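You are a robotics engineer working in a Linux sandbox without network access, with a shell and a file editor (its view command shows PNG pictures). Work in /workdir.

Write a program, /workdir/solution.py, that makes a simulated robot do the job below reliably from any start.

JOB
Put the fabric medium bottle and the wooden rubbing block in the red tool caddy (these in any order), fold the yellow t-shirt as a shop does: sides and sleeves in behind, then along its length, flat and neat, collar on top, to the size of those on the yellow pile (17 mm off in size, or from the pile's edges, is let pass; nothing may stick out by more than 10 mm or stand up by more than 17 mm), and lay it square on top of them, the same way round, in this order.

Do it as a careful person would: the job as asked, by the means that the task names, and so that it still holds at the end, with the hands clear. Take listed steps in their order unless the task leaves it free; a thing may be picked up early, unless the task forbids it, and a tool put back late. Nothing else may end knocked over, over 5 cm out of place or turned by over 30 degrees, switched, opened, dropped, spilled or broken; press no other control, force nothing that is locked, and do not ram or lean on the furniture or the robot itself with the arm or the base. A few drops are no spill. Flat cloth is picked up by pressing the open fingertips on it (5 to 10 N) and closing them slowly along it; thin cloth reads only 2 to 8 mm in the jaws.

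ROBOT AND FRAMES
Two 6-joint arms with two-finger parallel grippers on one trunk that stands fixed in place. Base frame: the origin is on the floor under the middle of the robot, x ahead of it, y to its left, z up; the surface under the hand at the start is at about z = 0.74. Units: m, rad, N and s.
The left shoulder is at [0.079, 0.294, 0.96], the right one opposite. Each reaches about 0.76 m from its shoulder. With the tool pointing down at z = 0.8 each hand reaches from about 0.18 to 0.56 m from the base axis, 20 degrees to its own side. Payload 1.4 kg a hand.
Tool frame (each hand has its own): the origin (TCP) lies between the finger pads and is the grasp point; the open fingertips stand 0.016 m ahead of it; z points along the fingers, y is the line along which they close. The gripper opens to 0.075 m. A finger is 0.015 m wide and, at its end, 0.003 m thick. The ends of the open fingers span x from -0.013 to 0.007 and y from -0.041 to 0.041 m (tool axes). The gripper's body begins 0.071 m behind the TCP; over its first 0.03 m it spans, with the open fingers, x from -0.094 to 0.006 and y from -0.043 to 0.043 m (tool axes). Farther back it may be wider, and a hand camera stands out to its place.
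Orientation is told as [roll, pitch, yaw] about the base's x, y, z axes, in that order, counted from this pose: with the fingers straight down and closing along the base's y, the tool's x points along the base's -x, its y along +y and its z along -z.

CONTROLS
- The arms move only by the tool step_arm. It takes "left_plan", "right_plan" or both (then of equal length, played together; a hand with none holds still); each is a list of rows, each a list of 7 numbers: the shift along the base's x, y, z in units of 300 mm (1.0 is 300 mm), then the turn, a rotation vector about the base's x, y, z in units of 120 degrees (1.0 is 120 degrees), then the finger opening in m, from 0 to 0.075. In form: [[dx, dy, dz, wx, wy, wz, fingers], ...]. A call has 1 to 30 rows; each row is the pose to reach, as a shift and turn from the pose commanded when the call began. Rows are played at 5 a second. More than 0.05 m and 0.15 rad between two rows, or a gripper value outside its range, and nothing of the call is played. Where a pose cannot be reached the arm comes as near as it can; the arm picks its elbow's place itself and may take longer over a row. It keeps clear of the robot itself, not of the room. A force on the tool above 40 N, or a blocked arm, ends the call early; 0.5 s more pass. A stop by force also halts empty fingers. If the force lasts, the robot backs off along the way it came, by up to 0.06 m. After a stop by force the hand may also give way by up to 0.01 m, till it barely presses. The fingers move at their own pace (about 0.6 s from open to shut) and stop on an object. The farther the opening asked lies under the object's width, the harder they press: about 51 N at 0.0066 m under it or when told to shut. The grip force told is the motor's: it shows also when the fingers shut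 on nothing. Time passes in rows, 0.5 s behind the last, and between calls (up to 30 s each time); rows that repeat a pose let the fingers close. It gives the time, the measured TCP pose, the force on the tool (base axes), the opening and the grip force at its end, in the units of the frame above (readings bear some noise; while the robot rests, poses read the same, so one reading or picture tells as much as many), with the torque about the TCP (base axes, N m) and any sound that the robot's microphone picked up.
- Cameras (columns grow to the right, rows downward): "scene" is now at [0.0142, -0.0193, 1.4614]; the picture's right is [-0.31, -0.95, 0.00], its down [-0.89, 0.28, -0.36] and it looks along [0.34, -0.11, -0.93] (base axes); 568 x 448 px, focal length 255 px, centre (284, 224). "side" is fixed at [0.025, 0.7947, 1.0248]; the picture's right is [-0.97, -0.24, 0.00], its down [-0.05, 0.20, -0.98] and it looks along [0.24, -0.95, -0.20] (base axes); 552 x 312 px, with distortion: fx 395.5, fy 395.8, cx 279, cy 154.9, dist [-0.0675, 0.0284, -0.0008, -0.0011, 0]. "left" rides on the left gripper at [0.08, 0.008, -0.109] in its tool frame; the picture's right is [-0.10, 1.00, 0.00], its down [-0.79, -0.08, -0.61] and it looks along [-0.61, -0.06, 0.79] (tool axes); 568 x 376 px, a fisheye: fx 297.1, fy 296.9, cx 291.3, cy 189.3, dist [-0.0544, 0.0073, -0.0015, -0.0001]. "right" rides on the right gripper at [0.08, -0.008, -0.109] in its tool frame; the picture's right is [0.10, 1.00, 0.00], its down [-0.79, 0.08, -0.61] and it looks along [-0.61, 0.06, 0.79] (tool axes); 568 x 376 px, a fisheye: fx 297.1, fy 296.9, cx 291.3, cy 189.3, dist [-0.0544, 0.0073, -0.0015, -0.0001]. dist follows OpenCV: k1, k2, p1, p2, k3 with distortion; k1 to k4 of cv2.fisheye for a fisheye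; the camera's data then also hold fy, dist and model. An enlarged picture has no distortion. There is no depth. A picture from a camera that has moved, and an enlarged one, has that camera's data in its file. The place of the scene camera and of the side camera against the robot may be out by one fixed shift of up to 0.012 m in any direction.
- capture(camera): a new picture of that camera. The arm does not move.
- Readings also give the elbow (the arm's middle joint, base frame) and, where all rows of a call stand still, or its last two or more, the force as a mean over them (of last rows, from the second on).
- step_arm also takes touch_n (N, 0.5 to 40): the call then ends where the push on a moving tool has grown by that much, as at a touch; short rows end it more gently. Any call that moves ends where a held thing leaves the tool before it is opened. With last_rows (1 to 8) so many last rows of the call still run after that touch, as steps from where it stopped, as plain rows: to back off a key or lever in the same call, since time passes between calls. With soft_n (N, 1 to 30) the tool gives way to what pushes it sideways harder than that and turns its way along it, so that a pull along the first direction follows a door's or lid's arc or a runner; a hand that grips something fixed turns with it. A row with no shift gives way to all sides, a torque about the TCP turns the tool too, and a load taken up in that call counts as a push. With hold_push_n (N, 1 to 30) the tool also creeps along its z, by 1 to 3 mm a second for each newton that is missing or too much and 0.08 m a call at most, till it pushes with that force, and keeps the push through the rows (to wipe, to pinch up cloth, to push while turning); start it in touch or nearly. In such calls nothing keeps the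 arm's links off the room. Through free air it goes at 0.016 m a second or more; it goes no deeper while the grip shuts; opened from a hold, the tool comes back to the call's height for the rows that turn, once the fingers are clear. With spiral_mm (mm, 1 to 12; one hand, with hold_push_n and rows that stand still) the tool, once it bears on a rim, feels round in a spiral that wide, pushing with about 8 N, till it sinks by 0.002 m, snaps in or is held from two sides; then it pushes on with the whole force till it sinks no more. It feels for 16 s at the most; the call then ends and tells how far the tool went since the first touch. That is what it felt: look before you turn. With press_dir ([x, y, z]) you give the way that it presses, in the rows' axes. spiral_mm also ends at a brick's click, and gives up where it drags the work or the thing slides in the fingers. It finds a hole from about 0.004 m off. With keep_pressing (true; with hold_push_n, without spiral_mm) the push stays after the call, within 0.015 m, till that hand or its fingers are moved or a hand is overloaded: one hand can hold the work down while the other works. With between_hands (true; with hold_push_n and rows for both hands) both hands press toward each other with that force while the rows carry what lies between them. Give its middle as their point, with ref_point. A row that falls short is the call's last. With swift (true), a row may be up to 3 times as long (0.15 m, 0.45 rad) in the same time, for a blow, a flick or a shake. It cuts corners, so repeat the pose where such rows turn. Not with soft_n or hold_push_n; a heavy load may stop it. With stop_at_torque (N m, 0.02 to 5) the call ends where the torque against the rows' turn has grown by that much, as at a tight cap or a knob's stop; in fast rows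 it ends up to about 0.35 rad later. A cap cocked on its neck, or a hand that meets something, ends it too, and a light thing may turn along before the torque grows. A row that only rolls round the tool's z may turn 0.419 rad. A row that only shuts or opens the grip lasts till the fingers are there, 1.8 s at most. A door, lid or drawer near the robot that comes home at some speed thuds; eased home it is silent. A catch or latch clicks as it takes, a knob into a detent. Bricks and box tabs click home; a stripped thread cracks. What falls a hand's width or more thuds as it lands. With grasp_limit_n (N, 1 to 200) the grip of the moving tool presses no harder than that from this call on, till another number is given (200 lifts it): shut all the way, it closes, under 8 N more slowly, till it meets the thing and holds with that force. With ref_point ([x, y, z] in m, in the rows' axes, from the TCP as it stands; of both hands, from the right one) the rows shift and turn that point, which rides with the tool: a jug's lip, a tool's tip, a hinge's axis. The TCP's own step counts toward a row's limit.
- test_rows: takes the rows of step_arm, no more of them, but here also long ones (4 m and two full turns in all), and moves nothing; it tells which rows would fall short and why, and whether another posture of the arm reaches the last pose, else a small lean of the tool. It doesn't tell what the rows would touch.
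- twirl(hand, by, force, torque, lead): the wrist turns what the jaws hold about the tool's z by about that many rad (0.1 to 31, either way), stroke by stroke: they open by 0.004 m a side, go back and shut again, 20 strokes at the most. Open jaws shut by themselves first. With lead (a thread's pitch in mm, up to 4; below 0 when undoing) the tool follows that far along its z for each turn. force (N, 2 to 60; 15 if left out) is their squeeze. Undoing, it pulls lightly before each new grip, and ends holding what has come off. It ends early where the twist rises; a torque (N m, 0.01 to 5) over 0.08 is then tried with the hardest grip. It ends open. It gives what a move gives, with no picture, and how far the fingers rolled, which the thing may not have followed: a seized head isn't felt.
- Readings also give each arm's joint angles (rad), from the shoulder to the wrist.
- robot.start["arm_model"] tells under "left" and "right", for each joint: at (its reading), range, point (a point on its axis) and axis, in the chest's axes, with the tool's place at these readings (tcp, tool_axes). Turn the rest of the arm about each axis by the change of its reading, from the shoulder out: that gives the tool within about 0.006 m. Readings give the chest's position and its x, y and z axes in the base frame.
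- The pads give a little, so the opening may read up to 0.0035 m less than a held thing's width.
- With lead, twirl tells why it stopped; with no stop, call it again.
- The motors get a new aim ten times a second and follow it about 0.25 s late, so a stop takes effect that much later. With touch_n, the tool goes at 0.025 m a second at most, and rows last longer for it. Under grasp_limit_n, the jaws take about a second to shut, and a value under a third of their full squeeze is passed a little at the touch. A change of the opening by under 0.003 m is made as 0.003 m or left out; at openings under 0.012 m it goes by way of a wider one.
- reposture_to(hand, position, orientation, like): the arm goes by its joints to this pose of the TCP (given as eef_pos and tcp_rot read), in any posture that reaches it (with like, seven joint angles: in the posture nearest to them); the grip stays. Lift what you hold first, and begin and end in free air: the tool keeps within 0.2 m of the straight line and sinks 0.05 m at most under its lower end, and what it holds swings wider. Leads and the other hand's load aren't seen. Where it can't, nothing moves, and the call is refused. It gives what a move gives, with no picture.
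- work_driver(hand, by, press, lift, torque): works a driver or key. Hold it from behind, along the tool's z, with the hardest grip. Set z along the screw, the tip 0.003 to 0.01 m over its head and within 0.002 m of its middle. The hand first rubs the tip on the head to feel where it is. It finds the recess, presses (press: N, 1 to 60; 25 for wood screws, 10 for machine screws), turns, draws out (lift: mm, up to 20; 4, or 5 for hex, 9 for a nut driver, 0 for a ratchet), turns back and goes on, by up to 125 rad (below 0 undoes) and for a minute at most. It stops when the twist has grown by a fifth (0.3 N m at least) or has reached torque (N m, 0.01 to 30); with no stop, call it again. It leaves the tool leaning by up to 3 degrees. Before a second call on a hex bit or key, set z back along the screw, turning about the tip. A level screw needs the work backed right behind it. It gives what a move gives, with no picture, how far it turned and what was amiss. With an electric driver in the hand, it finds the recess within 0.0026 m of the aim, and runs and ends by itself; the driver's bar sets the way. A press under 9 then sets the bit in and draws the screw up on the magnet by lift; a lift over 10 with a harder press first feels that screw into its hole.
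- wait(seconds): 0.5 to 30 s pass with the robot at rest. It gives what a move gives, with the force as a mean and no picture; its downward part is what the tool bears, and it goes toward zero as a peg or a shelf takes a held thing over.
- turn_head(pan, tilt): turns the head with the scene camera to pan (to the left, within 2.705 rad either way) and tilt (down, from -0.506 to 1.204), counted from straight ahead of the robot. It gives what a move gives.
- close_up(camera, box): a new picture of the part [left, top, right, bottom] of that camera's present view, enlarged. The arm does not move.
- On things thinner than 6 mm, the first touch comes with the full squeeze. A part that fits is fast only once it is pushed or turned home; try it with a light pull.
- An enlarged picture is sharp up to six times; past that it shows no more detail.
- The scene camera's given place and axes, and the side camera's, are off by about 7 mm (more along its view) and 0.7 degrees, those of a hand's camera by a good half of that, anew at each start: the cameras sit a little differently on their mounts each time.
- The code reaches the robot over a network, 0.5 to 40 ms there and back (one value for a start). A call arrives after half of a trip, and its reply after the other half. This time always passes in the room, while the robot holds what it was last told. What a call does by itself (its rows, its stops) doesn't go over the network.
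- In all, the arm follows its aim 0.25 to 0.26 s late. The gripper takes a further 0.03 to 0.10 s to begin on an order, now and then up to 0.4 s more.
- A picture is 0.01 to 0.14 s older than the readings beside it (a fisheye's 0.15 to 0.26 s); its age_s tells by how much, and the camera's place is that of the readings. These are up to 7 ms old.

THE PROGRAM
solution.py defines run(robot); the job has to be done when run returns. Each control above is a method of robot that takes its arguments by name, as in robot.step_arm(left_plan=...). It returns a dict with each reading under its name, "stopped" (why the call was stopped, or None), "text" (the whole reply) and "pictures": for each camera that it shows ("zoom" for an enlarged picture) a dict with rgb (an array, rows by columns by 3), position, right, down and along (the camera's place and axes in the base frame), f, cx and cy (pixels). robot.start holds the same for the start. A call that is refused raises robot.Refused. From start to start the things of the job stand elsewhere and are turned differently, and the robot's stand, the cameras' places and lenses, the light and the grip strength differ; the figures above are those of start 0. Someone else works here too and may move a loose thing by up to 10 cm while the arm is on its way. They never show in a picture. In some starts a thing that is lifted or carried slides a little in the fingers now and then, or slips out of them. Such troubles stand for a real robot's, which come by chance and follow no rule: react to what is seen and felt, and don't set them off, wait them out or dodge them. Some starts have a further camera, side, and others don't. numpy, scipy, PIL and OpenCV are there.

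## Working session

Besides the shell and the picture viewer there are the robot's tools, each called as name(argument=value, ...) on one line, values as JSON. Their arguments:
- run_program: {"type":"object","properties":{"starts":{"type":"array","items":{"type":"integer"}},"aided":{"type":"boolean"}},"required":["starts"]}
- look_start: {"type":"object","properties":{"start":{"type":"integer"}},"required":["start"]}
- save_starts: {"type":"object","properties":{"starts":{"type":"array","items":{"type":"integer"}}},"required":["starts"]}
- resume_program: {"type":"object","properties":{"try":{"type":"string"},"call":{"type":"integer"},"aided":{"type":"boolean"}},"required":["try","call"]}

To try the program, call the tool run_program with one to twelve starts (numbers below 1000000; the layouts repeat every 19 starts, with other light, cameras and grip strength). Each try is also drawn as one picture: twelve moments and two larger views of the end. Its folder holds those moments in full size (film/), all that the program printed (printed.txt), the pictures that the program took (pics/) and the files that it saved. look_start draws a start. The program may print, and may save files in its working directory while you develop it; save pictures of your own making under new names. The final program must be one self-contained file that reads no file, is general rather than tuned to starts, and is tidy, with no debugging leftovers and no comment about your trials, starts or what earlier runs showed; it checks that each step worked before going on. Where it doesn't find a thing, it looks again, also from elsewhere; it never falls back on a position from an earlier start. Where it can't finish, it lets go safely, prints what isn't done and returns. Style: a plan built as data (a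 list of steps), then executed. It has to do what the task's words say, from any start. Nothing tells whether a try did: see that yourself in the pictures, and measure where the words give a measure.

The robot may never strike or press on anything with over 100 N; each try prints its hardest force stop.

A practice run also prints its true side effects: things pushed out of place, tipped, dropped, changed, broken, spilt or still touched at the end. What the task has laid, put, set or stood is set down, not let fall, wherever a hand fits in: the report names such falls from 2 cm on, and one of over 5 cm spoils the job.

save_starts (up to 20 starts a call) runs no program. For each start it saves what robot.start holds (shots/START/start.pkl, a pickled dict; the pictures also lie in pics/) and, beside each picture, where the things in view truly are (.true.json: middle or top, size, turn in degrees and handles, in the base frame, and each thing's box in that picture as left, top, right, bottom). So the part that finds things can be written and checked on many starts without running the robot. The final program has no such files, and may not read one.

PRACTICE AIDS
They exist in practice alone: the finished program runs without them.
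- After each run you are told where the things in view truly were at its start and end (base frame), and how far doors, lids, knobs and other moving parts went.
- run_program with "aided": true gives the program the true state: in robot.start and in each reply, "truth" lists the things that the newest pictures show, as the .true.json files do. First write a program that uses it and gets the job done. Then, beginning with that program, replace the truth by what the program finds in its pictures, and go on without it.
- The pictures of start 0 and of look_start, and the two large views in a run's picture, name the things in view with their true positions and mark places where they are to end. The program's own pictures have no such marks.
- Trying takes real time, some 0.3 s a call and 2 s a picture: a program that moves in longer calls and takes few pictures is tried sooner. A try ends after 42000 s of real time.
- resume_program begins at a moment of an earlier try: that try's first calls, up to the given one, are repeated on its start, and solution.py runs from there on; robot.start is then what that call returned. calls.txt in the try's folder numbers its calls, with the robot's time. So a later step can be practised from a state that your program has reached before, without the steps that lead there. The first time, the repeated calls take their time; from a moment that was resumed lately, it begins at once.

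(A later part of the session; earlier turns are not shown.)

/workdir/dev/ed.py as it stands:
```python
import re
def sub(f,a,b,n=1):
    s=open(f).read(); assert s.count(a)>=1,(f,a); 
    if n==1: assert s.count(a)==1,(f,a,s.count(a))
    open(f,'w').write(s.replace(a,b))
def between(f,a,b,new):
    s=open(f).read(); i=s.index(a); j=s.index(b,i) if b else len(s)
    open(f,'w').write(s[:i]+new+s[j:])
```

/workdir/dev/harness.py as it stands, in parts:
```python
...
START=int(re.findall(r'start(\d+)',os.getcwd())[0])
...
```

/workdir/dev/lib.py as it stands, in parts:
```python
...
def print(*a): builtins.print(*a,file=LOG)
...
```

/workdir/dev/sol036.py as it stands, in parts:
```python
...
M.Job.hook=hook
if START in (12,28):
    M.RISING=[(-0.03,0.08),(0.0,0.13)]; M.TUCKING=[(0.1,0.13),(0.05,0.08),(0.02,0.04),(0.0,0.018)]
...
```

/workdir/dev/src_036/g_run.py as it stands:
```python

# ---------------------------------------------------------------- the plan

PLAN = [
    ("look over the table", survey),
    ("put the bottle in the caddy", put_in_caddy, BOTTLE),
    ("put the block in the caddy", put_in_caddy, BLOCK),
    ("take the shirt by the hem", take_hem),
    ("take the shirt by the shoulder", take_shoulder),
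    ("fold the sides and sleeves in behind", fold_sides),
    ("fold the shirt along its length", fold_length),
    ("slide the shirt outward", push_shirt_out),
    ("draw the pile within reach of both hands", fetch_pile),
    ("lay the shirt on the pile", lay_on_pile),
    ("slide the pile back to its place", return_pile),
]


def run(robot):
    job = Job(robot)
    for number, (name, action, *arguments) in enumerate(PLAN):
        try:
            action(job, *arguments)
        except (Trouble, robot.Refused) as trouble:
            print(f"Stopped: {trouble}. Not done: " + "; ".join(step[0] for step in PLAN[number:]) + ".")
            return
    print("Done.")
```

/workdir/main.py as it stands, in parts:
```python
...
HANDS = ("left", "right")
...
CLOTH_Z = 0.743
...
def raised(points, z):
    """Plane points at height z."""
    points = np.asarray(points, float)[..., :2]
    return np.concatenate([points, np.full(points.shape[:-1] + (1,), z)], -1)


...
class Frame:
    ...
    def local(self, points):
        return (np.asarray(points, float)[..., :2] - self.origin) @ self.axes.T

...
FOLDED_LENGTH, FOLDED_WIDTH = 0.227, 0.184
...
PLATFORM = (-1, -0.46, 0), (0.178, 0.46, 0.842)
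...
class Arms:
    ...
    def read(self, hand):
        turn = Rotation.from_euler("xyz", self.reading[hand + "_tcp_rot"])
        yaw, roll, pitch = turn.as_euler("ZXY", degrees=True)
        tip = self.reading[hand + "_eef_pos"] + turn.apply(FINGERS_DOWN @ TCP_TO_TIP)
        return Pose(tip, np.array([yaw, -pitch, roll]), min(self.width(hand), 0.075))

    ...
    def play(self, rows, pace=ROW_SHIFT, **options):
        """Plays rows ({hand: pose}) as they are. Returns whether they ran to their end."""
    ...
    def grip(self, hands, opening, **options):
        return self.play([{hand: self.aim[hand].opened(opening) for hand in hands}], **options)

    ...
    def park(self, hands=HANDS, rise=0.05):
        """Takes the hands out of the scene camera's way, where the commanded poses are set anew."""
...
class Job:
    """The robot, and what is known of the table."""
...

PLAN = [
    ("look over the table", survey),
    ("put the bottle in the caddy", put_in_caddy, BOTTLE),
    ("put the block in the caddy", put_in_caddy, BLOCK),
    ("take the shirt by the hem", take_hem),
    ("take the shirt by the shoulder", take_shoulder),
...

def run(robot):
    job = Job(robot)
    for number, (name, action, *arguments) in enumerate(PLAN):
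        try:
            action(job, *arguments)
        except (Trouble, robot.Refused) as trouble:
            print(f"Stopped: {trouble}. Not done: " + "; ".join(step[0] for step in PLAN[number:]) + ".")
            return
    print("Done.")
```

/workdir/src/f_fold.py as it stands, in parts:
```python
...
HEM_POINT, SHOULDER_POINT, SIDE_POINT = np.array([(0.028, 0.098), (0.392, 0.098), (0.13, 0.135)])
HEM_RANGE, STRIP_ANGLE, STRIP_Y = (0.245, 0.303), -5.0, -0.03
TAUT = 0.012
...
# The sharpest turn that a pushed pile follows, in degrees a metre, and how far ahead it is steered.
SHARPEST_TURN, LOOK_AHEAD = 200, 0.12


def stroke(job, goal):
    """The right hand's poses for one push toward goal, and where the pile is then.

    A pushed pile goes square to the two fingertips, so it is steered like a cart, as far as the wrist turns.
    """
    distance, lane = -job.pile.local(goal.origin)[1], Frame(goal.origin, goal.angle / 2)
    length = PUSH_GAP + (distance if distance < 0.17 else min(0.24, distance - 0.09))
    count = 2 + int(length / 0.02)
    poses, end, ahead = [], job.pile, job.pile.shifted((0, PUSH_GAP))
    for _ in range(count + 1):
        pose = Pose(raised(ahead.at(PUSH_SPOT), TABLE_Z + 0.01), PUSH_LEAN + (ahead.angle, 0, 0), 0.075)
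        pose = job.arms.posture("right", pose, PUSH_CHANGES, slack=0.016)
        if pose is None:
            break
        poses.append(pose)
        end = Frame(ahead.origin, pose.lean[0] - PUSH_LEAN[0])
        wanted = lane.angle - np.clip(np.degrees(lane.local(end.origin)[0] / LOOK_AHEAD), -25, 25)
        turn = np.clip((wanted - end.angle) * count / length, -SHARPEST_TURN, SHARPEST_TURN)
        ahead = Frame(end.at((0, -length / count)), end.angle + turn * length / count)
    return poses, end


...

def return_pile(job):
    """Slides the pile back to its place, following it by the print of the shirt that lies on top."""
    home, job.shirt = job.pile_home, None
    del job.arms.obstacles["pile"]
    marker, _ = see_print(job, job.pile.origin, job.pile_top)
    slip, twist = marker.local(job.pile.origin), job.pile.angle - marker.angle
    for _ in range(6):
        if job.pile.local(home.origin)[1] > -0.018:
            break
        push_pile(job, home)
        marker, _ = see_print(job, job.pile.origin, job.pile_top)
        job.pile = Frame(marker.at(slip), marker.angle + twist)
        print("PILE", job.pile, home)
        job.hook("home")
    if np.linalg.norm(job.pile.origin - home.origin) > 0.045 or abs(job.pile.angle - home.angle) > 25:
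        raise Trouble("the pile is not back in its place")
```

View /workdir/dev/t.png

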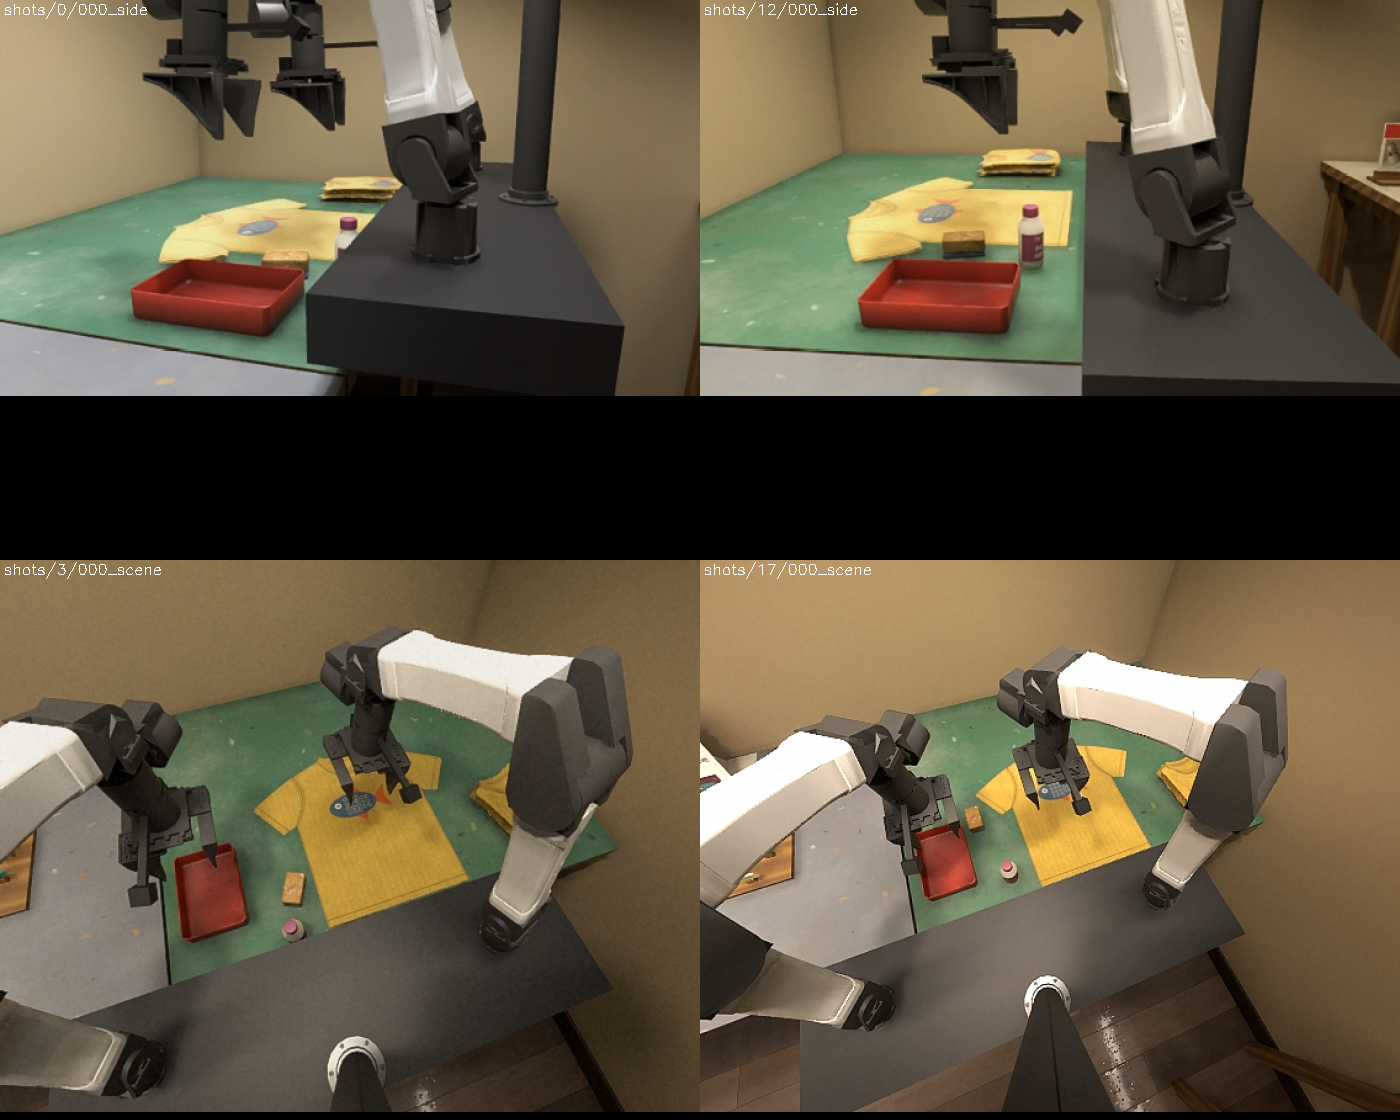

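```bash
cd /workdir; cat > /tmp/e.py <<'EOF'
import sys; sys.path.insert(0,'/workdir/dev')
from ed import *
F='/workdir/src/f_fold.py'
sub(F,'''        wanted = lane.angle - np.clip(np.degrees(lane.local(end.origin)[0] / LOOK_AHEAD), -25, 25)
''','''        astray = min(lane.local(end.origin)[0], end.origin[0] - NEAREST_PILE)
        wanted = lane.angle - np.clip(np.degrees(astray / LOOK_AHEAD), -25, 25)
''')
sub(F,'''SHARPEST_TURN, LOOK_AHEAD = 200, 0.12
''','''SHARPEST_TURN, LOOK_AHEAD = 200, 0.12
NEAREST_PILE = PLATFORM[1][0] + FOLDED_LENGTH / 2 + 0.04
''')
EOF
python3 /tmp/e.py; sh dev/build.sh; python3 dev/dry.py 3 17 -p -q; python3 dev/dry.py 12 -v | awk '/^fold the sides/{p=1} /^fold the shirt/{p=0} p' | head -34;  python3 dev/dry.py 4 -v | awk '/^fold the sides/{p=1} /^fold the shirt/{p=0} p' | head -30
```

```text
== 3 (0.193, -0.19, 0.321, -0.572, 14)
      pile [ 0.357 -0.09 ] -3 [-15.  80.   0.]
      pile [ 0.347 -0.33 ] 0 [-15.  80.   0.]
      pile [ 0.346 -0.482] 0 [-15.  80.   0.]
      pile [ 0.346 -0.572] 0 [-15.  80.   0.]
== 17 (0.193, -0.24, 0.324, -0.644, 5)
      pile [ 0.357 -0.097] -3 [-15.  80.   0.]
      pile [ 0.338 -0.336] -1 [-15.  80.   0.]
      pile [ 0.337 -0.554] 0 [-15.  80.   0.]
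      pile [ 0.337 -0.644] -2 [-15.  80.   0.]
fold the sides and sleeves in behind
    l [ 0.224 -0.132  0.812] [ -0.  -2. -15.] 0.003 r [ 0.589 -0.134  0.808] [-0. 25.  0.] 0.003 0.017 0.07 [0.099, 0.039]
    l [ 0.234 -0.101  0.874] [ -1.  -0. -15.] 0.003 r [ 0.601 -0.11   0.872] [-1. 29.  3.] 0.003 0.018 0.13 [0.101, 0.024]
    l [ 0.241 -0.08   0.916] [ -2.  -0. -10.] 0.003 r [ 0.609 -0.094  0.914] [-2. 35.  6.] 0.003 0.016 0.174 [0.075, 0.027]
    l [ 0.249 -0.055  0.968] [ -3.   4. -11.] 0.003 r [ 0.619 -0.073  0.967] [-3. 43.  8.] 0.003 0.016 0.215 [0.074, 0.023]
    l [ 0.257 -0.029  1.021] [ -4.   8. -13.] 0.003 r [ 0.629 -0.053  1.02 ] [-4. 53.  9.] 0.003 0.016 0.253 [0.066, 0.023]
    l [ 0.264 -0.009  1.062] [ -4.   8. -20.] 0.003 r [ 0.637 -0.037  1.062] [-4. 61. 12.] 0.003 0.016 0.265 [0.062, 0.023]
    l [0.269 0.005 1.09 ] [ -5.  13. -17.] 0.003 r [ 0.643 -0.026  1.09 ] [ 1. 64. 16.] 0.003 0.027 0.284 [0.046, 0.022]
    l [0.271 0.012 1.104] [ -5.  16. -18.] 0.003 r [ 0.645 -0.021  1.104] [ 1. 71.  6.] 0.003 0.018 0.281 [0.046, 0.023]
    l [0.271 0.012 1.104] [ -5.  16. -18.] 0.003 r [ 0.645 -0.021  1.104] [ 1. 71.  6.] 0.003 0.018 0.281 [0.046, 0.023]
    l [ 0.268 -0.024  1.087] [ -5.  13. -25.] 0.003 r [ 0.642 -0.057  1.087] [-2. 65.  3.] 0.003 0.016 0.288 [0.061, 0.022]
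    l [ 0.264 -0.061  1.071] [ -5.  12. -27.] 0.003 r [ 0.639 -0.093  1.071] [-4. 58. 10.] 0.003 0.017 0.282 [0.06, 0.023]
    l [ 0.26  -0.111  1.042] [ -5.  14. -30.] 0.003 r [ 0.635 -0.143  1.042] [-5. 51.  6.] 0.003 0.017 0.259 [0.072, 0.026]
    l [ 0.257 -0.148  1.019] [  1.  -0. -33.] 0.003 r [ 0.631 -0.181  1.019] [-5. 45.  6.] 0.003 0.018 0.231 [0.055, 0.025]
    l [ 0.254 -0.18   1.   ] [  5.  -9. -34.] 0.003 r [ 0.629 -0.213  1.   ] [-5. 42.  1.] 0.003 0.015 0.209 [0.04, 0.023]
    l [ 0.25  -0.221  0.972] [  7. -22. -39.] 0.003 r [ 0.625 -0.257  0.972] [-5. 37.  0.] 0.003 0.018 0.176 [0.024, 0.026]
    l [ 0.246 -0.267  0.934] [  7. -30. -51.] 0.003 r [ 0.62  -0.312  0.934] [-5. 31.  0.] 0.003 0.018 0.139 [0.025, 0.024]
    l [ 0.245 -0.282  0.921] [  7. -24. -51.] 0.003 r [ 0.618 -0.331  0.921] [-5. 31.  0.] 0.003 0.017 0.127 [0.036, 0.03]
    l [ 0.246 -0.272  0.921] [ 10. -30. -47.] 0.003 r [ 0.619 -0.321  0.921] [-5. 29.  0.] 0.003 0.018 0.131 [0.024, 0.023]
    l [ 0.247 -0.258  0.921] [ 12. -23. -37.] 0.003 r [ 0.62  -0.306  0.921] [-5. 31.  0.] 0.003 0.017 0.135 [0.022, 0.03]
    l [ 0.248 -0.243  0.921] [  7. -22. -39.] 0.003 r [ 0.622 -0.292  0.921] [-5. 31.  0.] 0.003 0.016 0.141 [0.028, 0.027]
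    l [ 0.251 -0.213  0.887] [  1. -16. -30.] 0.003 r [ 0.625 -0.257  0.887] [-5. 29.  0.] 0.003 0.016 0.141 [0.023, 0.026]
    l [ 0.254 -0.183  0.852] [ -5.  -6. -23.] 0.003 r [ 0.628 -0.222  0.852] [-5. 27.  3.] 0.003 0.017 0.11 [0.045, 0.024]
    l [ 0.258 -0.138  0.801] [ -5.  -0. -30.] 0.003 r [ 0.632 -0.17   0.801] [-5. 29.  0.] 0.003 0.053 0.044 [0.131, 0.026]
    l [ 0.262 -0.092  0.769] [ -5.  -0. -30.] 0.003 r [ 0.636 -0.124  0.769] [-5. 31.  3.] 0.003 0.086 0.012 [0.168, 0.026]
    l [ 0.265 -0.05   0.755] [ -5.  -2. -27.] 0.003 r [ 0.64  -0.083  0.755] [-5. 35.  3.] 0.003 0.086 0.006 [0.18, 0.024]
    l [ 0.267 -0.034  0.785] [ -5.  -2. -27.] 0.024 r [ 0.641 -0.067  0.785] [-5. 37.  6.] 0.024 0.086 0.035 [0.185, 0.026]
    l [ 0.274 -0.004  0.863] [ -4.   2. -25.] 0.045 r [ 0.627 -0.09   0.874] [-6. 40.  6.] 0.045 0.11 0.068 [0.185, 0.041]
    l [0.297 0.087 0.918] [  0.  15. -20.] 0.045 r [ 0.582 -0.161  0.961] [-8. 48.  4.] 0.045 0.174 0.136 [0.21, 0.1]
    l [0.32  0.178 0.973] [  4.  27. -14.] 0.045 r [ 0.538 -0.232  1.048] [-10.  57.   3.] 0.045 0.27 0.18 [0.209, 0.134]
    l [0.342 0.269 1.028] [ 8. 39. -9.] 0.045 r [ 0.494 -0.302  1.135] [-12.  66.   2.] 0.045 0.394 0.207 [0.195, 0.139]
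    l [0.365 0.359 1.083] [12. 52. -4.] 0.045 r [ 0.45  -0.373  1.222] [-14.  74.   1.] 0.045 0.407 0.233 [0.178, 0.119]
    l [0.38 0.42 1.12] [15. 60.  0.] 0.045 r [ 0.42 -0.42  1.28] [-15.  80.   0.] 0.045 0.376 0.251 [0.166, 0.095]
  fold_sides      t=21 cpu=3.5 {'slackL': 0.022, 'slackR': 0.022, 'gap': 0.015, 'room': 0.006, 'turn': 0}
fold the sides and sleeves in behind
    l [0.243 0.023 0.813] [-0. -0. -9.] 0.003 r [0.608 0.021 0.812] [-0. 43.  3.] 0.003 0.029 0.069 [0.192, 0.026]
    l [0.263 0.021 0.88 ] [ -1.   2. -10.] 0.003 r [0.63  0.011 0.879] [-1. 49.  6.] 0.003 0.018 0.121 [0.156, 0.027]
    l [0.279 0.019 0.936] [ -2.   4. -13.] 0.003 r [0.648 0.003 0.936] [-2. 56.  6.] 0.003 0.018 0.159 [0.127, 0.024]
    l [0.296 0.016 0.992] [ -3.   6. -16.] 0.003 r [ 0.667 -0.005  0.992] [ 3. 61.  9.] 0.003 0.016 0.202 [0.092, 0.022]
    l [0.309 0.015 1.037] [ -4.  16. -20.] 0.003 r [ 0.681 -0.011  1.037] [ 2. 69.  9.] 0.003 0.017 0.226 [0.091, 0.022]
    l [0.322 0.013 1.082] [ -5.  12. -25.] 0.003 r [ 0.696 -0.018  1.082] [ 1. 79.  6.] 0.003 0.017 0.246 [0.05, 0.024]
    l [0.329 0.012 1.104] [ -5.  16. -21.] 0.003 r [ 0.703 -0.021  1.104] [ 1. 83.  9.] 0.003 0.021 0.26 [0.029, 0.023]
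    l [0.329 0.012 1.104] [ -5.  16. -21.] 0.003 r [ 0.703 -0.021  1.104] [ 1. 83.  9.] 0.003 0.021 0.26 [0.029, 0.023]
    l [ 0.326 -0.024  1.087] [ -5.  17. -27.] 0.003 r [ 0.7   -0.057  1.087] [-2. 75. 11.] 0.003 0.016 0.262 [0.05, 0.023]
    l [ 0.323 -0.055  1.073] [ -5.  20. -33.] 0.003 r [ 0.698 -0.087  1.073] [-4. 71.  6.] 0.003 0.016 0.258 [0.077, 0.023]
    l [ 0.321 -0.073  1.065] [ -5.  16. -33.] 0.003 r [ 0.696 -0.106  1.065] [ 1. 67.  6.] 0.003 0.016 0.26 [0.064, 0.024]
    l [ 0.318 -0.111  1.042] [  1.  14. -39.] 0.003 r [ 0.693 -0.143  1.042] [-5. 61.  9.] 0.003 0.016 0.252 [0.086, 0.024]
    l [ 0.314 -0.158  1.014] [ -2.  14. -45.] 0.003 r [ 0.688 -0.191  1.014] [-5. 55.  3.] 0.003 0.015 0.221 [0.098, 0.023]
    l [ 0.311 -0.186  0.996] [ -5.  10. -45.] 0.003 r [ 0.686 -0.219  0.996] [-5. 51.  6.] 0.003 0.016 0.211 [0.075, 0.024]
    l [ 0.308 -0.228  0.966] [ -2.   4. -43.] 0.003 r [ 0.682 -0.266  0.966] [-5. 47.  1.] 0.003 0.016 0.19 [0.047, 0.025]
    l [ 0.304 -0.267  0.934] [  1.  -2. -45.] 0.003 r [ 0.678 -0.312  0.934] [-5. 43.  0.] 0.003 0.016 0.164 [0.03, 0.026]
    l [ 0.303 -0.282  0.921] [  1.  -6. -48.] 0.003 r [ 0.676 -0.331  0.921] [-5. 41.  0.] 0.003 0.018 0.153 [0.023, 0.023]
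    l [ 0.304 -0.265  0.921] [  4.  -3. -42.] 0.003 r [ 0.678 -0.314  0.921] [-5. 43.  0.] 0.003 0.017 0.157 [0.029, 0.031]
    l [ 0.305 -0.254  0.921] [ -3.   0. -41.] 0.003 r [ 0.679 -0.303  0.921] [-5. 43.  0.] 0.003 0.016 0.156 [0.024, 0.03]
    l [ 0.308 -0.228  0.904] [  1.  -2. -34.] 0.003 r [ 0.681 -0.274  0.904] [-5. 41.  0.] 0.003 0.018 0.151 [0.027, 0.023]
    l [ 0.31  -0.198  0.87 ] [ -5.   2. -25.] 0.003 r [ 0.684 -0.24   0.87 ] [-5. 41.  0.] 0.003 0.019 0.123 [0.025, 0.027]
    l [ 0.314 -0.153  0.818] [ -5.  -0. -26.] 0.003 r [ 0.689 -0.188  0.818] [-5. 41.  0.] 0.003 0.036 0.08 [0.067, 0.024]
    l [ 0.318 -0.107  0.78 ] [ -5.  -0. -30.] 0.003 r [ 0.693 -0.14   0.78 ] [-5. 43.  3.] 0.003 0.059 0.036 [0.116, 0.023]
    l [ 0.322 -0.06   0.758] [ -5.  -0. -30.] 0.003 r [ 0.697 -0.093  0.758] [-5. 47.  8.] 0.003 0.065 0.005 [0.145, 0.024]
    l [ 0.323 -0.05   0.755] [ -5.  -0. -30.] 0.003 r [ 0.698 -0.083  0.755] [-5. 47. 12.] 0.003 0.074 0.001 [0.151, 0.026]
    l [ 0.325 -0.034  0.785] [ -5.  -0. -30.] 0.024 r [ 0.699 -0.067  0.785] [-5. 49. 12.] 0.024 0.071 0.026 [0.155, 0.024]
    l [ 0.328 -0.004  0.863] [ -4.   4. -28.] 0.045 r [ 0.681 -0.09   0.874] [-6. 51. 11.] 0.045 0.086 0.11 [0.159, 0.044]
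    l [0.339 0.087 0.918] [  0.  16. -22.] 0.045 r [ 0.625 -0.161  0.961] [-8. 57.  9.] 0.045 0.167 0.149 [0.192, 0.107]
    l [0.351 0.178 0.973] [  4.  28. -16.] 0.045 r [ 0.569 -0.232  1.048] [-10.  63.   6.] 0.045 0.269 0.18 [0.199, 0.144]
```

```bash
cd /workdir; cat > /tmp/e.py <<'EOF'
import sys,re; sys.path.insert(0,'/workdir/dev')
from ed import *
F='/workdir/src/f_fold.py'; G='/workdir/src/g_run.py'; C='/workdir/src/c_find.py'
sub(F,'(0.245, 0.303)','(0.26, 0.303)')
sub(F,'''    del job.arms.obstacles["pile"]
''','''    if home is None or is_home(job.pile, home):
        return
    job.arms.obstacles.pop("pile", None)
''')
sub(F,'''    if np.linalg.norm(job.pile.origin - home.origin) > 0.045 or abs(job.pile.angle - home.angle) > 25:
''','''    if not is_home(job.pile, home):
''')
sub(F,'''def return_pile(job):
''','''def is_home(pile, home):
    return np.linalg.norm(pile.origin - home.origin) < 0.045 and abs(pile.angle - home.angle) < 25


def return_pile(job):
''')
between(G,'PLAN = [','PLAN = [','''def let_go_safely(job):
    """Lowers whatever the hands hold until it is borne, opens them and takes them clear."""
    arms = job.arms
    shut = [hand for hand in HANDS if arms.aim[hand].opening == 0]
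    if shut:
        arms.play([{hand: replace(arms.aim[hand], tip=raised(arms.aim[hand].tip, CLOTH_Z + 0.015)) for hand in shut}],
                  pace=0.01, touch_n=8)
        arms.grip(shut, 0.06)
    arms.park()


''')
between(G,'\n\ndef run(robot)',None,'''TIDYING_UP = [("let go safely", let_go_safely), PLAN[-1]]


def carry_out(job, steps):
    """Does steps in order until one fails. Returns the names of those that are not done."""
    for number, (name, action, *arguments) in enumerate(steps):
        try:
            action(job, *arguments)
        except Exception as trouble:
            print(f"Could not {name}: {trouble}.")
            return [step[0] for step in steps[number:]]
    return []


def run(robot):
    job = Job(robot)
    undone = carry_out(job, PLAN)
    if undone and not carry_out(job, TIDYING_UP):
        undone = undone[:-1]
    print(f"Not done: {'; '.join(undone)}." if undone else "Done.")
''')
for f in (C,F):
    s=open(f).read()
    s=re.sub(r'(?m)^( *(print\("|job\.hook\().*)$',r'\1  # DEV',s)
    open(f,'w').write(s)
EOF
python3 /tmp/e.py; cat > dev/build.sh <<'EOF'
#!/bin/sh
cd /workdir && cat src/[a-z]_*.py > main.py && grep -v '# DEV$' main.py > dev/final.py && python3 -c "import main" && (cd dev && python3 -c "import final")
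EOF
sh dev/build.sh; grep -n "DEV" main.py; grep -n "print(\|hook" dev/final.py; cat src/g_run.py; python3 dev/dry.py -q
```

```text
388:    print("votes", votes.max())  # DEV
1043:            print("misses", misses)  # DEV
1160:    job.hook("strip")  # DEV
1262:    print("width", width, job.shirt, job.marks)  # DEV
1264:    print("held", held)  # DEV
1271:    job.hook("top")  # DEV
1274:    job.hook("folded")  # DEV
1325:        job.hook("pushed")  # DEV
1375:    print("LAY", job.pile, collar is not None and goal.local(collar))  # DEV
1383:    print("held", held)  # DEV
1393:        print("LAY steer", steer)  # DEV
1394:        job.hook("over")  # DEV
1397:    job.hook("done")  # DEV
1470:        print("PILE", job.pile, home)  # DEV
1471:        job.hook("home")  # DEV
774:def see_print(job, near, z):
780:            if not is_shirts_print(job, oval) and np.linalg.norm(oval.origin - near) < 0.12:
783:        near = next((oval.at(-PRINT_ON_PILE) for oval in ovals if not is_shirts_print(job, oval)), near)
787:def is_shirts_print(job, oval):
793:    oval, view = see_print(job, near, PILE_Z)
1449:    marker, _ = see_print(job, job.pile.origin, job.pile_top)
1455:        marker, _ = see_print(job, job.pile.origin, job.pile_top)
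1495:            print(f"Could not {name}: {trouble}.")
1505:    print(f"Not done: {'; '.join(undone)}." if undone else "Done.")

# ---------------------------------------------------------------- the plan

def let_go_safely(job):
    """Lowers whatever the hands hold until it is borne, opens them and takes them clear."""
    arms = job.arms
    shut = [hand for hand in HANDS if arms.aim[hand].opening == 0]
    if shut:
        arms.play([{hand: replace(arms.aim[hand], tip=raised(arms.aim[hand].tip, CLOTH_Z + 0.015)) for hand in shut}],
                  pace=0.01, touch_n=8)
        arms.grip(shut, 0.06)
    arms.park()


PLAN = [
    ("look over the table", survey),
    ("put the bottle in the caddy", put_in_caddy, BOTTLE),
    ("put the block in the caddy", put_in_caddy, BLOCK),
    ("take the shirt by the hem", take_hem),
    ("take the shirt by the shoulder", take_shoulder),
    ("fold the sides and sleeves in behind", fold_sides),
    ("fold the shirt along its length", fold_length),
    ("slide the shirt outward", push_shirt_out),
    ("draw the pile within reach of both hands", fetch_pile),
    ("lay the shirt on the pile", lay_on_pile),
    ("slide the pile back to its place", return_pile),
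]
TIDYING_UP = [("let go safely", let_go_safely), PLAN[-1]]


def carry_out(job, steps):
    """Does steps in order until one fails. Returns the names of those that are not done."""
    for number, (name, action, *arguments) in enumerate(steps):
        try:
            action(job, *arguments)
        except Exception as trouble:
            print(f"Could not {name}: {trouble}.")
            return [step[0] for step in steps[number:]]
    return []


def run(robot):
    job = Job(robot)
    undone = carry_out(job, PLAN)
    if undone and not carry_out(job, TIDYING_UP):
        undone = undone[:-1]
    print(f"Not done: {'; '.join(undone)}." if undone else "Done.")
== 0 (0.193, -0.14, 0.338, -0.506, 10)
== 1 (0.243, -0.19, 0.424, -0.567, -5)
== 2 (0.293, -0.29, 0.425, -0.682, 3)
  return_pile     t=59 cpu=1.4 {'slackL': 0.171, 'slackR': 0.0, 'gap': 0.222, 'room': 0.01, 'turn': 0} [ 0.424 -0.682] -2
== 3 (0.193, -0.19, 0.321, -0.572, 14)
== 4 (0.343, -0.14, 0.444, -0.469, -2)
== 5 (0.193, -0.19, 0.379, -0.571, -4)
== 6 (0.243, -0.14, 0.395, -0.537, -5)
== 7 (0.293, -0.19, 0.44, -0.583, -4)
== 8 (0.293, -0.24, 0.416, -0.618, 8)
== 9 (0.343, -0.19, 0.498, -0.587, 1)
== 10 (0.243, -0.19, 0.368, -0.542, -5)
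== 11 (0.243, -0.24, 0.406, -0.611, 10)
== 12 (0.193, -0.24, 0.345, -0.611, 5)
== 13 (0.343, -0.14, 0.501, -0.533, 5)
== 14 (0.293, -0.29, 0.483, -0.669, -10)
== 15 (0.243, -0.24, 0.394, -0.614, -16)
== 16 (0.293, -0.14, 0.391, -0.537, -1)
== 17 (0.193, -0.24, 0.324, -0.644, 5)
== 18 (0.193, -0.09, 0.404, -0.485, -1)
== 98 (0.343, -0.24, 0.51, -0.64, 8)
  return_pile     t=61 cpu=1.6 {'slackL': 0.171, 'slackR': 0.0, 'gap': 0.192, 'room': 0.019, 'turn': 0} [ 0.509 -0.64 ] 5
== 99 (0.293, -0.29, 0.49, -0.69, -12)
  return_pile     t=60 cpu=1.6 {'slackL': 0.171, 'slackR': 0.0, 'gap': 0.222, 'room': 0.01, 'turn': 0} [ 0.483 -0.69 ] -2
```

```bash
cd /workdir; cp -r src dev/src_037; python3 - <<'EOF'
s=open('/workdir/dev/sol036.py').read()
i=s.index('if START in'); j=s.index('def run(')
s=s[:i]+'''h=0.15 if START in (4,40,12) else 0.13
M.RISING=[(-0.03,0.6*h),(0.0,h)]; M.TUCKING=[(0.8*h,h),(0.4*h,0.6*h),(0.02,0.04),(0.0,0.018)]
'''+s[j:]
open('/workdir/dev/sol037.py','w').write(s); open('/workdir/solution.py','w').write(s)
EOF
tail -6 solution.py
```

```text
    spy.wait(seconds=.5); truth(spy,tag)
M.Job.hook=hook
h=0.15 if START in (4,40,12) else 0.13
M.RISING=[(-0.03,0.6*h),(0.0,h)]; M.TUCKING=[(0.8*h,h),(0.4*h,0.6*h),(0.02,0.04),(0.0,0.018)]
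def run(robot):
    drive(robot)
```

run_program(starts=[4,40,12,9,14,17], aided=true)

```text
start 4: the program ran to its end; ended at 263 s after 224 calls; force stops 0; side effects: tee pile was pushed out of place; picture: runs/037_start4/film.png
truly, at the start (base frame, m): fabric medium bottle middle [0.442, 0.109, 0.79], turned -67.0 degrees; tool caddy top [0.498, 0.245, 0.744], turned -90.0 degrees; wooden rubbing block middle [0.563, 0.14, 0.757], turned -83.0 degrees; yellow t-shirt middle [0.574, -0.14, 0.742], its own corners (two of the hem, then the upper outer ends) [[0.343, 0.027, 0.742], [0.343, -0.306, 0.742], [0.689, -0.392, 0.743], [0.689, 0.113, 0.743]], the middle of its top edge [0.777, -0.14, 0.742], 100% lying open; red tool caddy middle [0.498, 0.245, 0.76], turned -90.0 degrees
truly, at the end (base frame, m): fabric medium bottle middle [0.461, 0.25, 0.794], turned -56.0 degrees; tool caddy top [0.498, 0.245, 0.744], turned -90.0 degrees; wooden rubbing block middle [0.541, 0.245, 0.761], turned -65.0 degrees; yellow t-shirt middle [0.605, -0.081, 0.752], its own corners (two of the hem, then the upper outer ends) [[0.601, -0.035, 0.741], [0.619, -0.084, 0.741], [0.652, -0.019, 0.741], [0.653, -0.14, 0.762]], the middle of its top edge [0.734, -0.104, 0.742], 30% lying open; red tool caddy middle [0.498, 0.245, 0.76], turned -90.0 degrees
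FAILED at 8 Trouble('the pile does not come within reach of both hands')

start 40: the program ran to its end; ended at 413 s after 347 calls; force stops 0; side effects: tee pile was pushed out of place; picture: runs/037_start40/film.png
truly, at the start (base frame, m): fabric medium bottle middle [0.3, -0.044, 0.79], turned -109.0 degrees; tool caddy top [0.448, 0.095, 0.744], turned -90.0 degrees; wooden rubbing block middle [0.458, -0.025, 0.757], turned -112.0 degrees; yellow t-shirt middle [0.524, -0.29, 0.742], its own corners (two of the hem, then the upper outer ends) [[0.293, -0.123, 0.742], [0.293, -0.456, 0.742], [0.639, -0.542, 0.743], [0.639, -0.038, 0.743]], the middle of its top edge [0.727, -0.29, 0.742], 100% lying open; red tool caddy middle [0.448, 0.095, 0.76], turned -90.0 degrees
truly, at the end (base frame, m): fabric medium bottle middle [0.408, 0.1, 0.794], turned -80.0 degrees; tool caddy top [0.448, 0.095, 0.744], turned -90.0 degrees; wooden rubbing block middle [0.49, 0.091, 0.761], turned -78.0 degrees; yellow t-shirt middle [0.381, -0.751, 0.792], its own corners (two of the hem, then the upper outer ends) [[0.461, -0.71, 0.807], [0.47, -0.839, 0.773], [0.458, -0.769, 0.788], [0.437, -0.757, 0.794]], the middle of its top edge [0.491, -0.735, 0.791], 30% lying open; title plaque middle [0.568, 0.575, 0.767], turned -90.0 degrees
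FAILED at 10 Trouble('the pile is not in view')

start 12: the program ran to its end; ended at 350 s after 302 calls; force stops 0; side effects: none; picture: runs/037_start12/film.png
truly, at the start (base frame, m): fabric medium bottle middle [0.248, 0.003, 0.79], turned -98.0 degrees; tool caddy top [0.348, 0.145, 0.744], turned -90.0 degrees; wooden rubbing block middle [0.365, -0.035, 0.757], turned -79.0 degrees; yellow t-shirt middle [0.424, -0.24, 0.742], its own corners (two of the hem, then the upper outer ends) [[0.193, -0.073, 0.742], [0.193, -0.406, 0.742], [0.539, -0.492, 0.743], [0.539, 0.012, 0.743]], the middle of its top edge [0.627, -0.24, 0.742], 100% lying open; red tool caddy middle [0.348, 0.145, 0.76], turned -90.0 degrees
truly, at the end (base frame, m): fabric medium bottle middle [0.313, 0.154, 0.794], turned -68.0 degrees; tool caddy top [0.348, 0.145, 0.744], turned -90.0 degrees; wooden rubbing block middle [0.4, 0.145, 0.761], turned -78.0 degrees; yellow t-shirt middle [0.315, -0.603, 0.79], its own corners (two of the hem, then the upper outer ends) [[0.418, -0.528, 0.774], [0.402, -0.657, 0.792], [0.363, -0.578, 0.787], [0.363, -0.626, 0.791]], the middle of its top edge [0.432, -0.591, 0.783], 30% lying open; flank fin middle [0.528, 0.574, 0.771], turned -90.0 degrees; title plaque middle [0.468, 0.625, 0.767], turned -90.0 degrees; winder middle [0.588, 0.58, 0.774], turned -90.0 degrees

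start 9: the program ran to its end; ended at 374 s after 315 calls; force stops 0; side effects: none; picture: runs/037_start9/film.png
truly, at the start (base frame, m): fabric medium bottle middle [0.438, 0.046, 0.79], turned -65.0 degrees; tool caddy top [0.498, 0.195, 0.744], turned -90.0 degrees; wooden rubbing block middle [0.526, 0.044, 0.757], turned -95.0 degrees; yellow t-shirt middle [0.574, -0.19, 0.742], its own corners (two of the hem, then the upper outer ends) [[0.343, -0.023, 0.742], [0.343, -0.356, 0.742], [0.689, -0.442, 0.743], [0.689, 0.063, 0.743]], the middle of its top edge [0.777, -0.19, 0.742], 100% lying open; red tool caddy middle [0.498, 0.195, 0.76], turned -90.0 degrees
truly, at the end (base frame, m): fabric medium bottle middle [0.452, 0.196, 0.794], turned -55.0 degrees; tool caddy top [0.498, 0.196, 0.744], turned -90.0 degrees; wooden rubbing block middle [0.527, 0.185, 0.761], turned -69.0 degrees; yellow t-shirt middle [0.473, -0.578, 0.791], its own corners (two of the hem, then the upper outer ends) [[0.578, -0.519, 0.789], [0.568, -0.634, 0.791], [0.533, -0.566, 0.787], [0.511, -0.61, 0.792]], the middle of its top edge [0.584, -0.549, 0.789], 29% lying open

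start 14: the program ran to its end; ended at 266 s after 233 calls; force stops 0; side effects: none; picture: runs/037_start14/film.png
truly, at the start (base frame, m): fabric medium bottle middle [0.364, -0.038, 0.79], turned -62.0 degrees; tool caddy top [0.448, 0.095, 0.744], turned -90.0 degrees; wooden rubbing block middle [0.527, -0.011, 0.757], turned -94.0 degrees; yellow t-shirt middle [0.524, -0.29, 0.742], its own corners (two of the hem, then the upper outer ends) [[0.293, -0.123, 0.742], [0.293, -0.456, 0.742], [0.639, -0.542, 0.743], [0.639, -0.038, 0.743]], the middle of its top edge [0.727, -0.29, 0.742], 100% lying open; title plaque middle [0.568, 0.575, 0.767], turned -90.0 degrees; flank fin middle [0.628, 0.524, 0.771], turned -90.0 degrees; red tool caddy middle [0.448, 0.095, 0.76], turned -90.0 degrees; little crown middle [0.628, 0.625, 0.771], turned -90.0 degrees
truly, at the end (base frame, m): fabric medium bottle middle [0.412, 0.102, 0.794], turned -37.0 degrees; wooden rubbing block middle [0.479, 0.096, 0.761], turned -77.0 degrees; yellow t-shirt middle [0.567, -0.178, 0.753], its own corners (two of the hem, then the upper outer ends) [[0.529, -0.199, 0.742], [0.591, -0.208, 0.741], [0.556, -0.106, 0.741], [0.634, -0.176, 0.754]], the middle of its top edge [0.668, -0.091, 0.742], 30% lying open
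FAILED at 7 Trouble('the shirt does not slide')

start 17: the program ran to its end; ended at 312 s after 291 calls; force stops 0; side effects: tee pile was pushed out of place; picture: runs/037_start17/film.png
truly, at the start (base frame, m): fabric medium bottle middle [0.247, -0.006, 0.79], turned -114.0 degrees; tool caddy top [0.348, 0.145, 0.744], turned -90.0 degrees; wooden rubbing block middle [0.443, 0.043, 0.757], turned -90.0 degrees; yellow t-shirt middle [0.424, -0.24, 0.742], its own corners (two of the hem, then the upper outer ends) [[0.193, -0.073, 0.742], [0.193, -0.406, 0.742], [0.539, -0.492, 0.743], [0.539, 0.012, 0.743]], the middle of its top edge [0.627, -0.24, 0.742], 100% lying open; red tool caddy middle [0.348, 0.145, 0.76], turned -90.0 degrees
truly, at the end (base frame, m): fabric medium bottle middle [0.304, 0.155, 0.794], turned -84.0 degrees; tool caddy top [0.347, 0.148, 0.744], turned -89.0 degrees; wooden rubbing block middle [0.393, 0.145, 0.761], turned -77.0 degrees; yellow t-shirt middle [0.304, -0.098, 0.789], its own corners (two of the hem, then the upper outer ends) [[0.369, -0.024, 0.759], [0.399, -0.093, 0.759], [0.329, -0.035, 0.792], [0.351, -0.118, 0.795]], the middle of its top edge [0.4, -0.081, 0.754], 27% lying open; flank fin middle [0.528, 0.574, 0.771], turned -90.0 degrees; title plaque middle [0.468, 0.625, 0.767], turned -90.0 degrees
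FAILED at 9 Trouble('an arm finds no clear way')
```

```bash
cd /workdir; for s in 4 40 12 9 14 17; do echo "== $s"; grep -h "^width\|^held\|measure_packet\|^LAY\|^PILE\|TEST\|leant\|was blocked\|out of reach" runs/037_start$s/log.txt | sed -e 's/array//g' -e 's/np.float64//g' | cut -c1-260; done
```

```text
== 4
width 0.17503358426961454 Frame(origin=([ 0.7556, -0.1625]), angle=(-6.255470301715844)) [[ 0.0001 -0.004 ]
held {'left': ([-0.221 ,  0.0566]), 'right': ([-0.2233, -0.0593])}
   > measure_packet (Frame(origin=([ 0.5289, -0.153 ]), angle=-8.854551805952115), (0.242))
   > measure_packet (Frame(origin=([ 0.7442, -0.1067]), angle=-4.121046296012073), (0.2448))
== 40
    ! None ['the left forearm leant on something, up to 10 N']
width 0.18434183935146872 Frame(origin=([ 0.7015, -0.1697]), angle=(-6.5805240029223775)) [[ 0.0003 -0.0104]
held {'left': ([-0.2245,  0.0561]), 'right': ([-0.224 , -0.0592])}
   > measure_packet (Frame(origin=([ 0.4718, -0.1489]), angle=-9.214741932173379), (0.2275))
   > measure_packet (Frame(origin=([ 0.7045, -0.1972]), angle=-16.051570456317226), (0.2253))
   > measure_packet (Frame(origin=([ 0.7259, -0.1504]), angle=1.8774271571937167), (0.2299))
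held {'left': ([-0.1988,  0.0559]), 'right': ([-0.1964, -0.0589])}
LAY Frame(origin=([ 0.3506, -0.1547]), angle=(2.1675547852443)) [-0.014  0.015]
LAY steer -2.9902568684756208
LAY Frame(origin=([ 0.3507, -0.1553]), angle=(1.9793558029373834)) [-0.015  0.005]
LAY steer -3.9870091579675093
LAY Frame(origin=([ 0.3507, -0.1553]), angle=(1.9793558029373834)) [-0.014 -0.005]
LAY steer -2.990256868475663
PILE Frame(origin=([ 0.4057, -0.3976]), angle=(-9.559071985368696)) Frame(origin=([ 0.4272, -0.6822]), angle=(1.9342555824959198))
PILE Frame(origin=([ 0.388 , -0.4582]), angle=(-8.448752799894187)) Frame(origin=([ 0.4272, -0.6822]), angle=(1.9342555824959198))
PILE Frame(origin=([ 0.3973, -0.5434]), angle=(-8.437661748241062)) Frame(origin=([ 0.4272, -0.6822]), angle=(1.9342555824959198))
== 12
width 0.1911460449723906 Frame(origin=([ 0.6948, -0.166 ]), angle=(-5.678817378256141)) [[-0.      0.0036]
held {'left': ([-0.2182,  0.0581]), 'right': ([-0.2206, -0.0581])}
   > measure_packet (Frame(origin=([ 0.4618, -0.1438]), angle=-5.8400856665756535), (0.2289))
   > measure_packet (Frame(origin=([ 0.7261, -0.1132]), angle=-3.2582538066191726), (0.2301))
held {'left': ([-0.194 ,  0.0559]), 'right': ([-0.2002, -0.0583])}
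LAY Frame(origin=([ 0.3627, -0.094 ]), angle=(-1.6216083185440526)) [ 0.    -0.003]
LAY steer 0.5976043770024052
LAY Frame(origin=([ 0.3628, -0.094 ]), angle=(-1.7033102333539816)) [0.001 0.   ]
LAY steer 0.5976043770023824
LAY Frame(origin=([ 0.3626, -0.0944]), angle=(-1.8954711632413161)) [ 0.001 -0.003]
LAY steer 1.1952087540047893
PILE Frame(origin=([ 0.3265, -0.3317]), angle=(-9.519154821505671)) Frame(origin=([ 0.3361, -0.611 ]), angle=(4.645670989664189))
PILE Frame(origin=([ 0.3309, -0.502 ]), angle=(-6.109838507811636)) Frame(origin=([ 0.3361, -0.611 ]), angle=(4.645670989664189))
PILE Frame(origin=([ 0.3314, -0.5963]), angle=(-3.5766366028656105)) Frame(origin=([ 0.3361, -0.611 ]), angle=(4.645670989664189))
== 9
width 0.1821023585475491 Frame(origin=([ 0.7446, -0.1618]), angle=(-4.243869027658156)) [[-0.0001 -0.0065]
held {'left': ([-0.2221,  0.0554]), 'right': ([-0.2218, -0.0555])}
   > measure_packet (Frame(origin=([ 0.5242, -0.1451]), angle=-3.665032088117286), (0.2262))
   > measure_packet (Frame(origin=([ 0.7284, -0.1024]), angle=-1.465099559377963), (0.2268))
held {'left': ([-0.1932,  0.054 ]), 'right': ([-0.1955, -0.0596])}
LAY Frame(origin=([ 0.3579, -0.0878]), angle=(-1.2165251072135503)) [-0.007 -0.006]
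LAY steer 1.2123529760336562
LAY Frame(origin=([ 0.358 , -0.0875]), angle=(-1.066344962331304)) [-0.006 -0.008]
LAY steer 2.8288236107452045
LAY Frame(origin=([ 0.358 , -0.0875]), angle=(-1.066344962331304)) [-0.006 -0.004]
LAY steer 3.6370589281009673
PILE Frame(origin=([ 0.4376, -0.3178]), angle=(21.676515365590628)) Frame(origin=([ 0.4974, -0.5938]), angle=(0.9201336755405922))
PILE Frame(origin=([ 0.5073, -0.5028]), angle=(3.8281127842124043)) Frame(origin=([ 0.4974, -0.5938]), angle=(0.9201336755405922))
PILE Frame(origin=([ 0.5084, -0.5797]), angle=(-5.214269406363744)) Frame(origin=([ 0.4974, -0.5938]), angle=(0.9201336755405922))
== 14
width 0.18216659839534494 Frame(origin=([ 0.7095, -0.1578]), angle=(-4.603875387008548)) [[-0.     -0.0048]
held {'left': ([-0.2165,  0.0536]), 'right': ([-0.222 , -0.0563])}
   > measure_packet (Frame(origin=([ 0.4795, -0.1324]), angle=-2.9289325299357687), (0.235))
   > measure_packet (Frame(origin=([ 0.6563, -0.0636]), angle=47.195529956846855), (0.2385))
   > measure_packet (Frame(origin=([ 0.6736, -0.0706]), angle=43.834169723579784), (0.2398))
   > measure_packet (Frame(origin=([ 0.6794, -0.0722]), angle=43.017605473087336), (0.2398))
== 17
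width 0.18069343933056367 Frame(origin=([ 0.6906, -0.1558]), angle=(-3.683231217559731)) [[-0.0002 -0.0099]
held {'left': ([-0.2201,  0.0528]), 'right': ([-0.2198, -0.0564])}
   > measure_packet (Frame(origin=([ 0.4584, -0.1453]), angle=-3.443312074147639), (0.2278))
   > measure_packet (Frame(origin=([ 0.7217, -0.1006]), angle=-3.553769271870377), (0.2285))
held {'left': ([-0.1965,  0.0561]), 'right': ([-0.198 , -0.0586])}
LAY Frame(origin=([ 0.2983, -0.0866]), angle=(11.973613852189867)) False
LAY steer 0.0
LAY Frame(origin=([ 0.3347, -0.0842]), angle=(16.155004892618983)) False
LAY steer 0.0
LAY Frame(origin=([ 0.3358, -0.0894]), angle=(15.850328079651488)) [-0.02   0.012]
LAY steer -2.4069510484647787
#282 t=None rt=4111 move<let_go TEST left hand would fall short: row 3, 4, 5, 6 (row 3: the arm would meet the robot's body; short by 0.004 m and 0.0 rad; another posture of the arm reaches the last pose)
#283 t=None rt=4115 move<let_go TEST left hand would fall short: row 3, 4, 5, 6 (row 3: the arm would meet the robot's body; short by 0.004 m and 0.0 rad; another posture of the arm reaches the last pose)
#284 t=None rt=4120 move<let_go TEST left hand would fall short: row 3, 4, 5, 6 (row 3: the arm would meet the robot's body; short by 0.004 m and 0.0 rad; another posture of the arm reaches the last pose)
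#285 t=None rt=4124 move<let_go TEST left hand would fall short: row 3, 4, 5, 6 (row 3: the arm would meet the robot's body; short by 0.004 m and 0.0 rad; another posture of the arm reaches the last pose)
```

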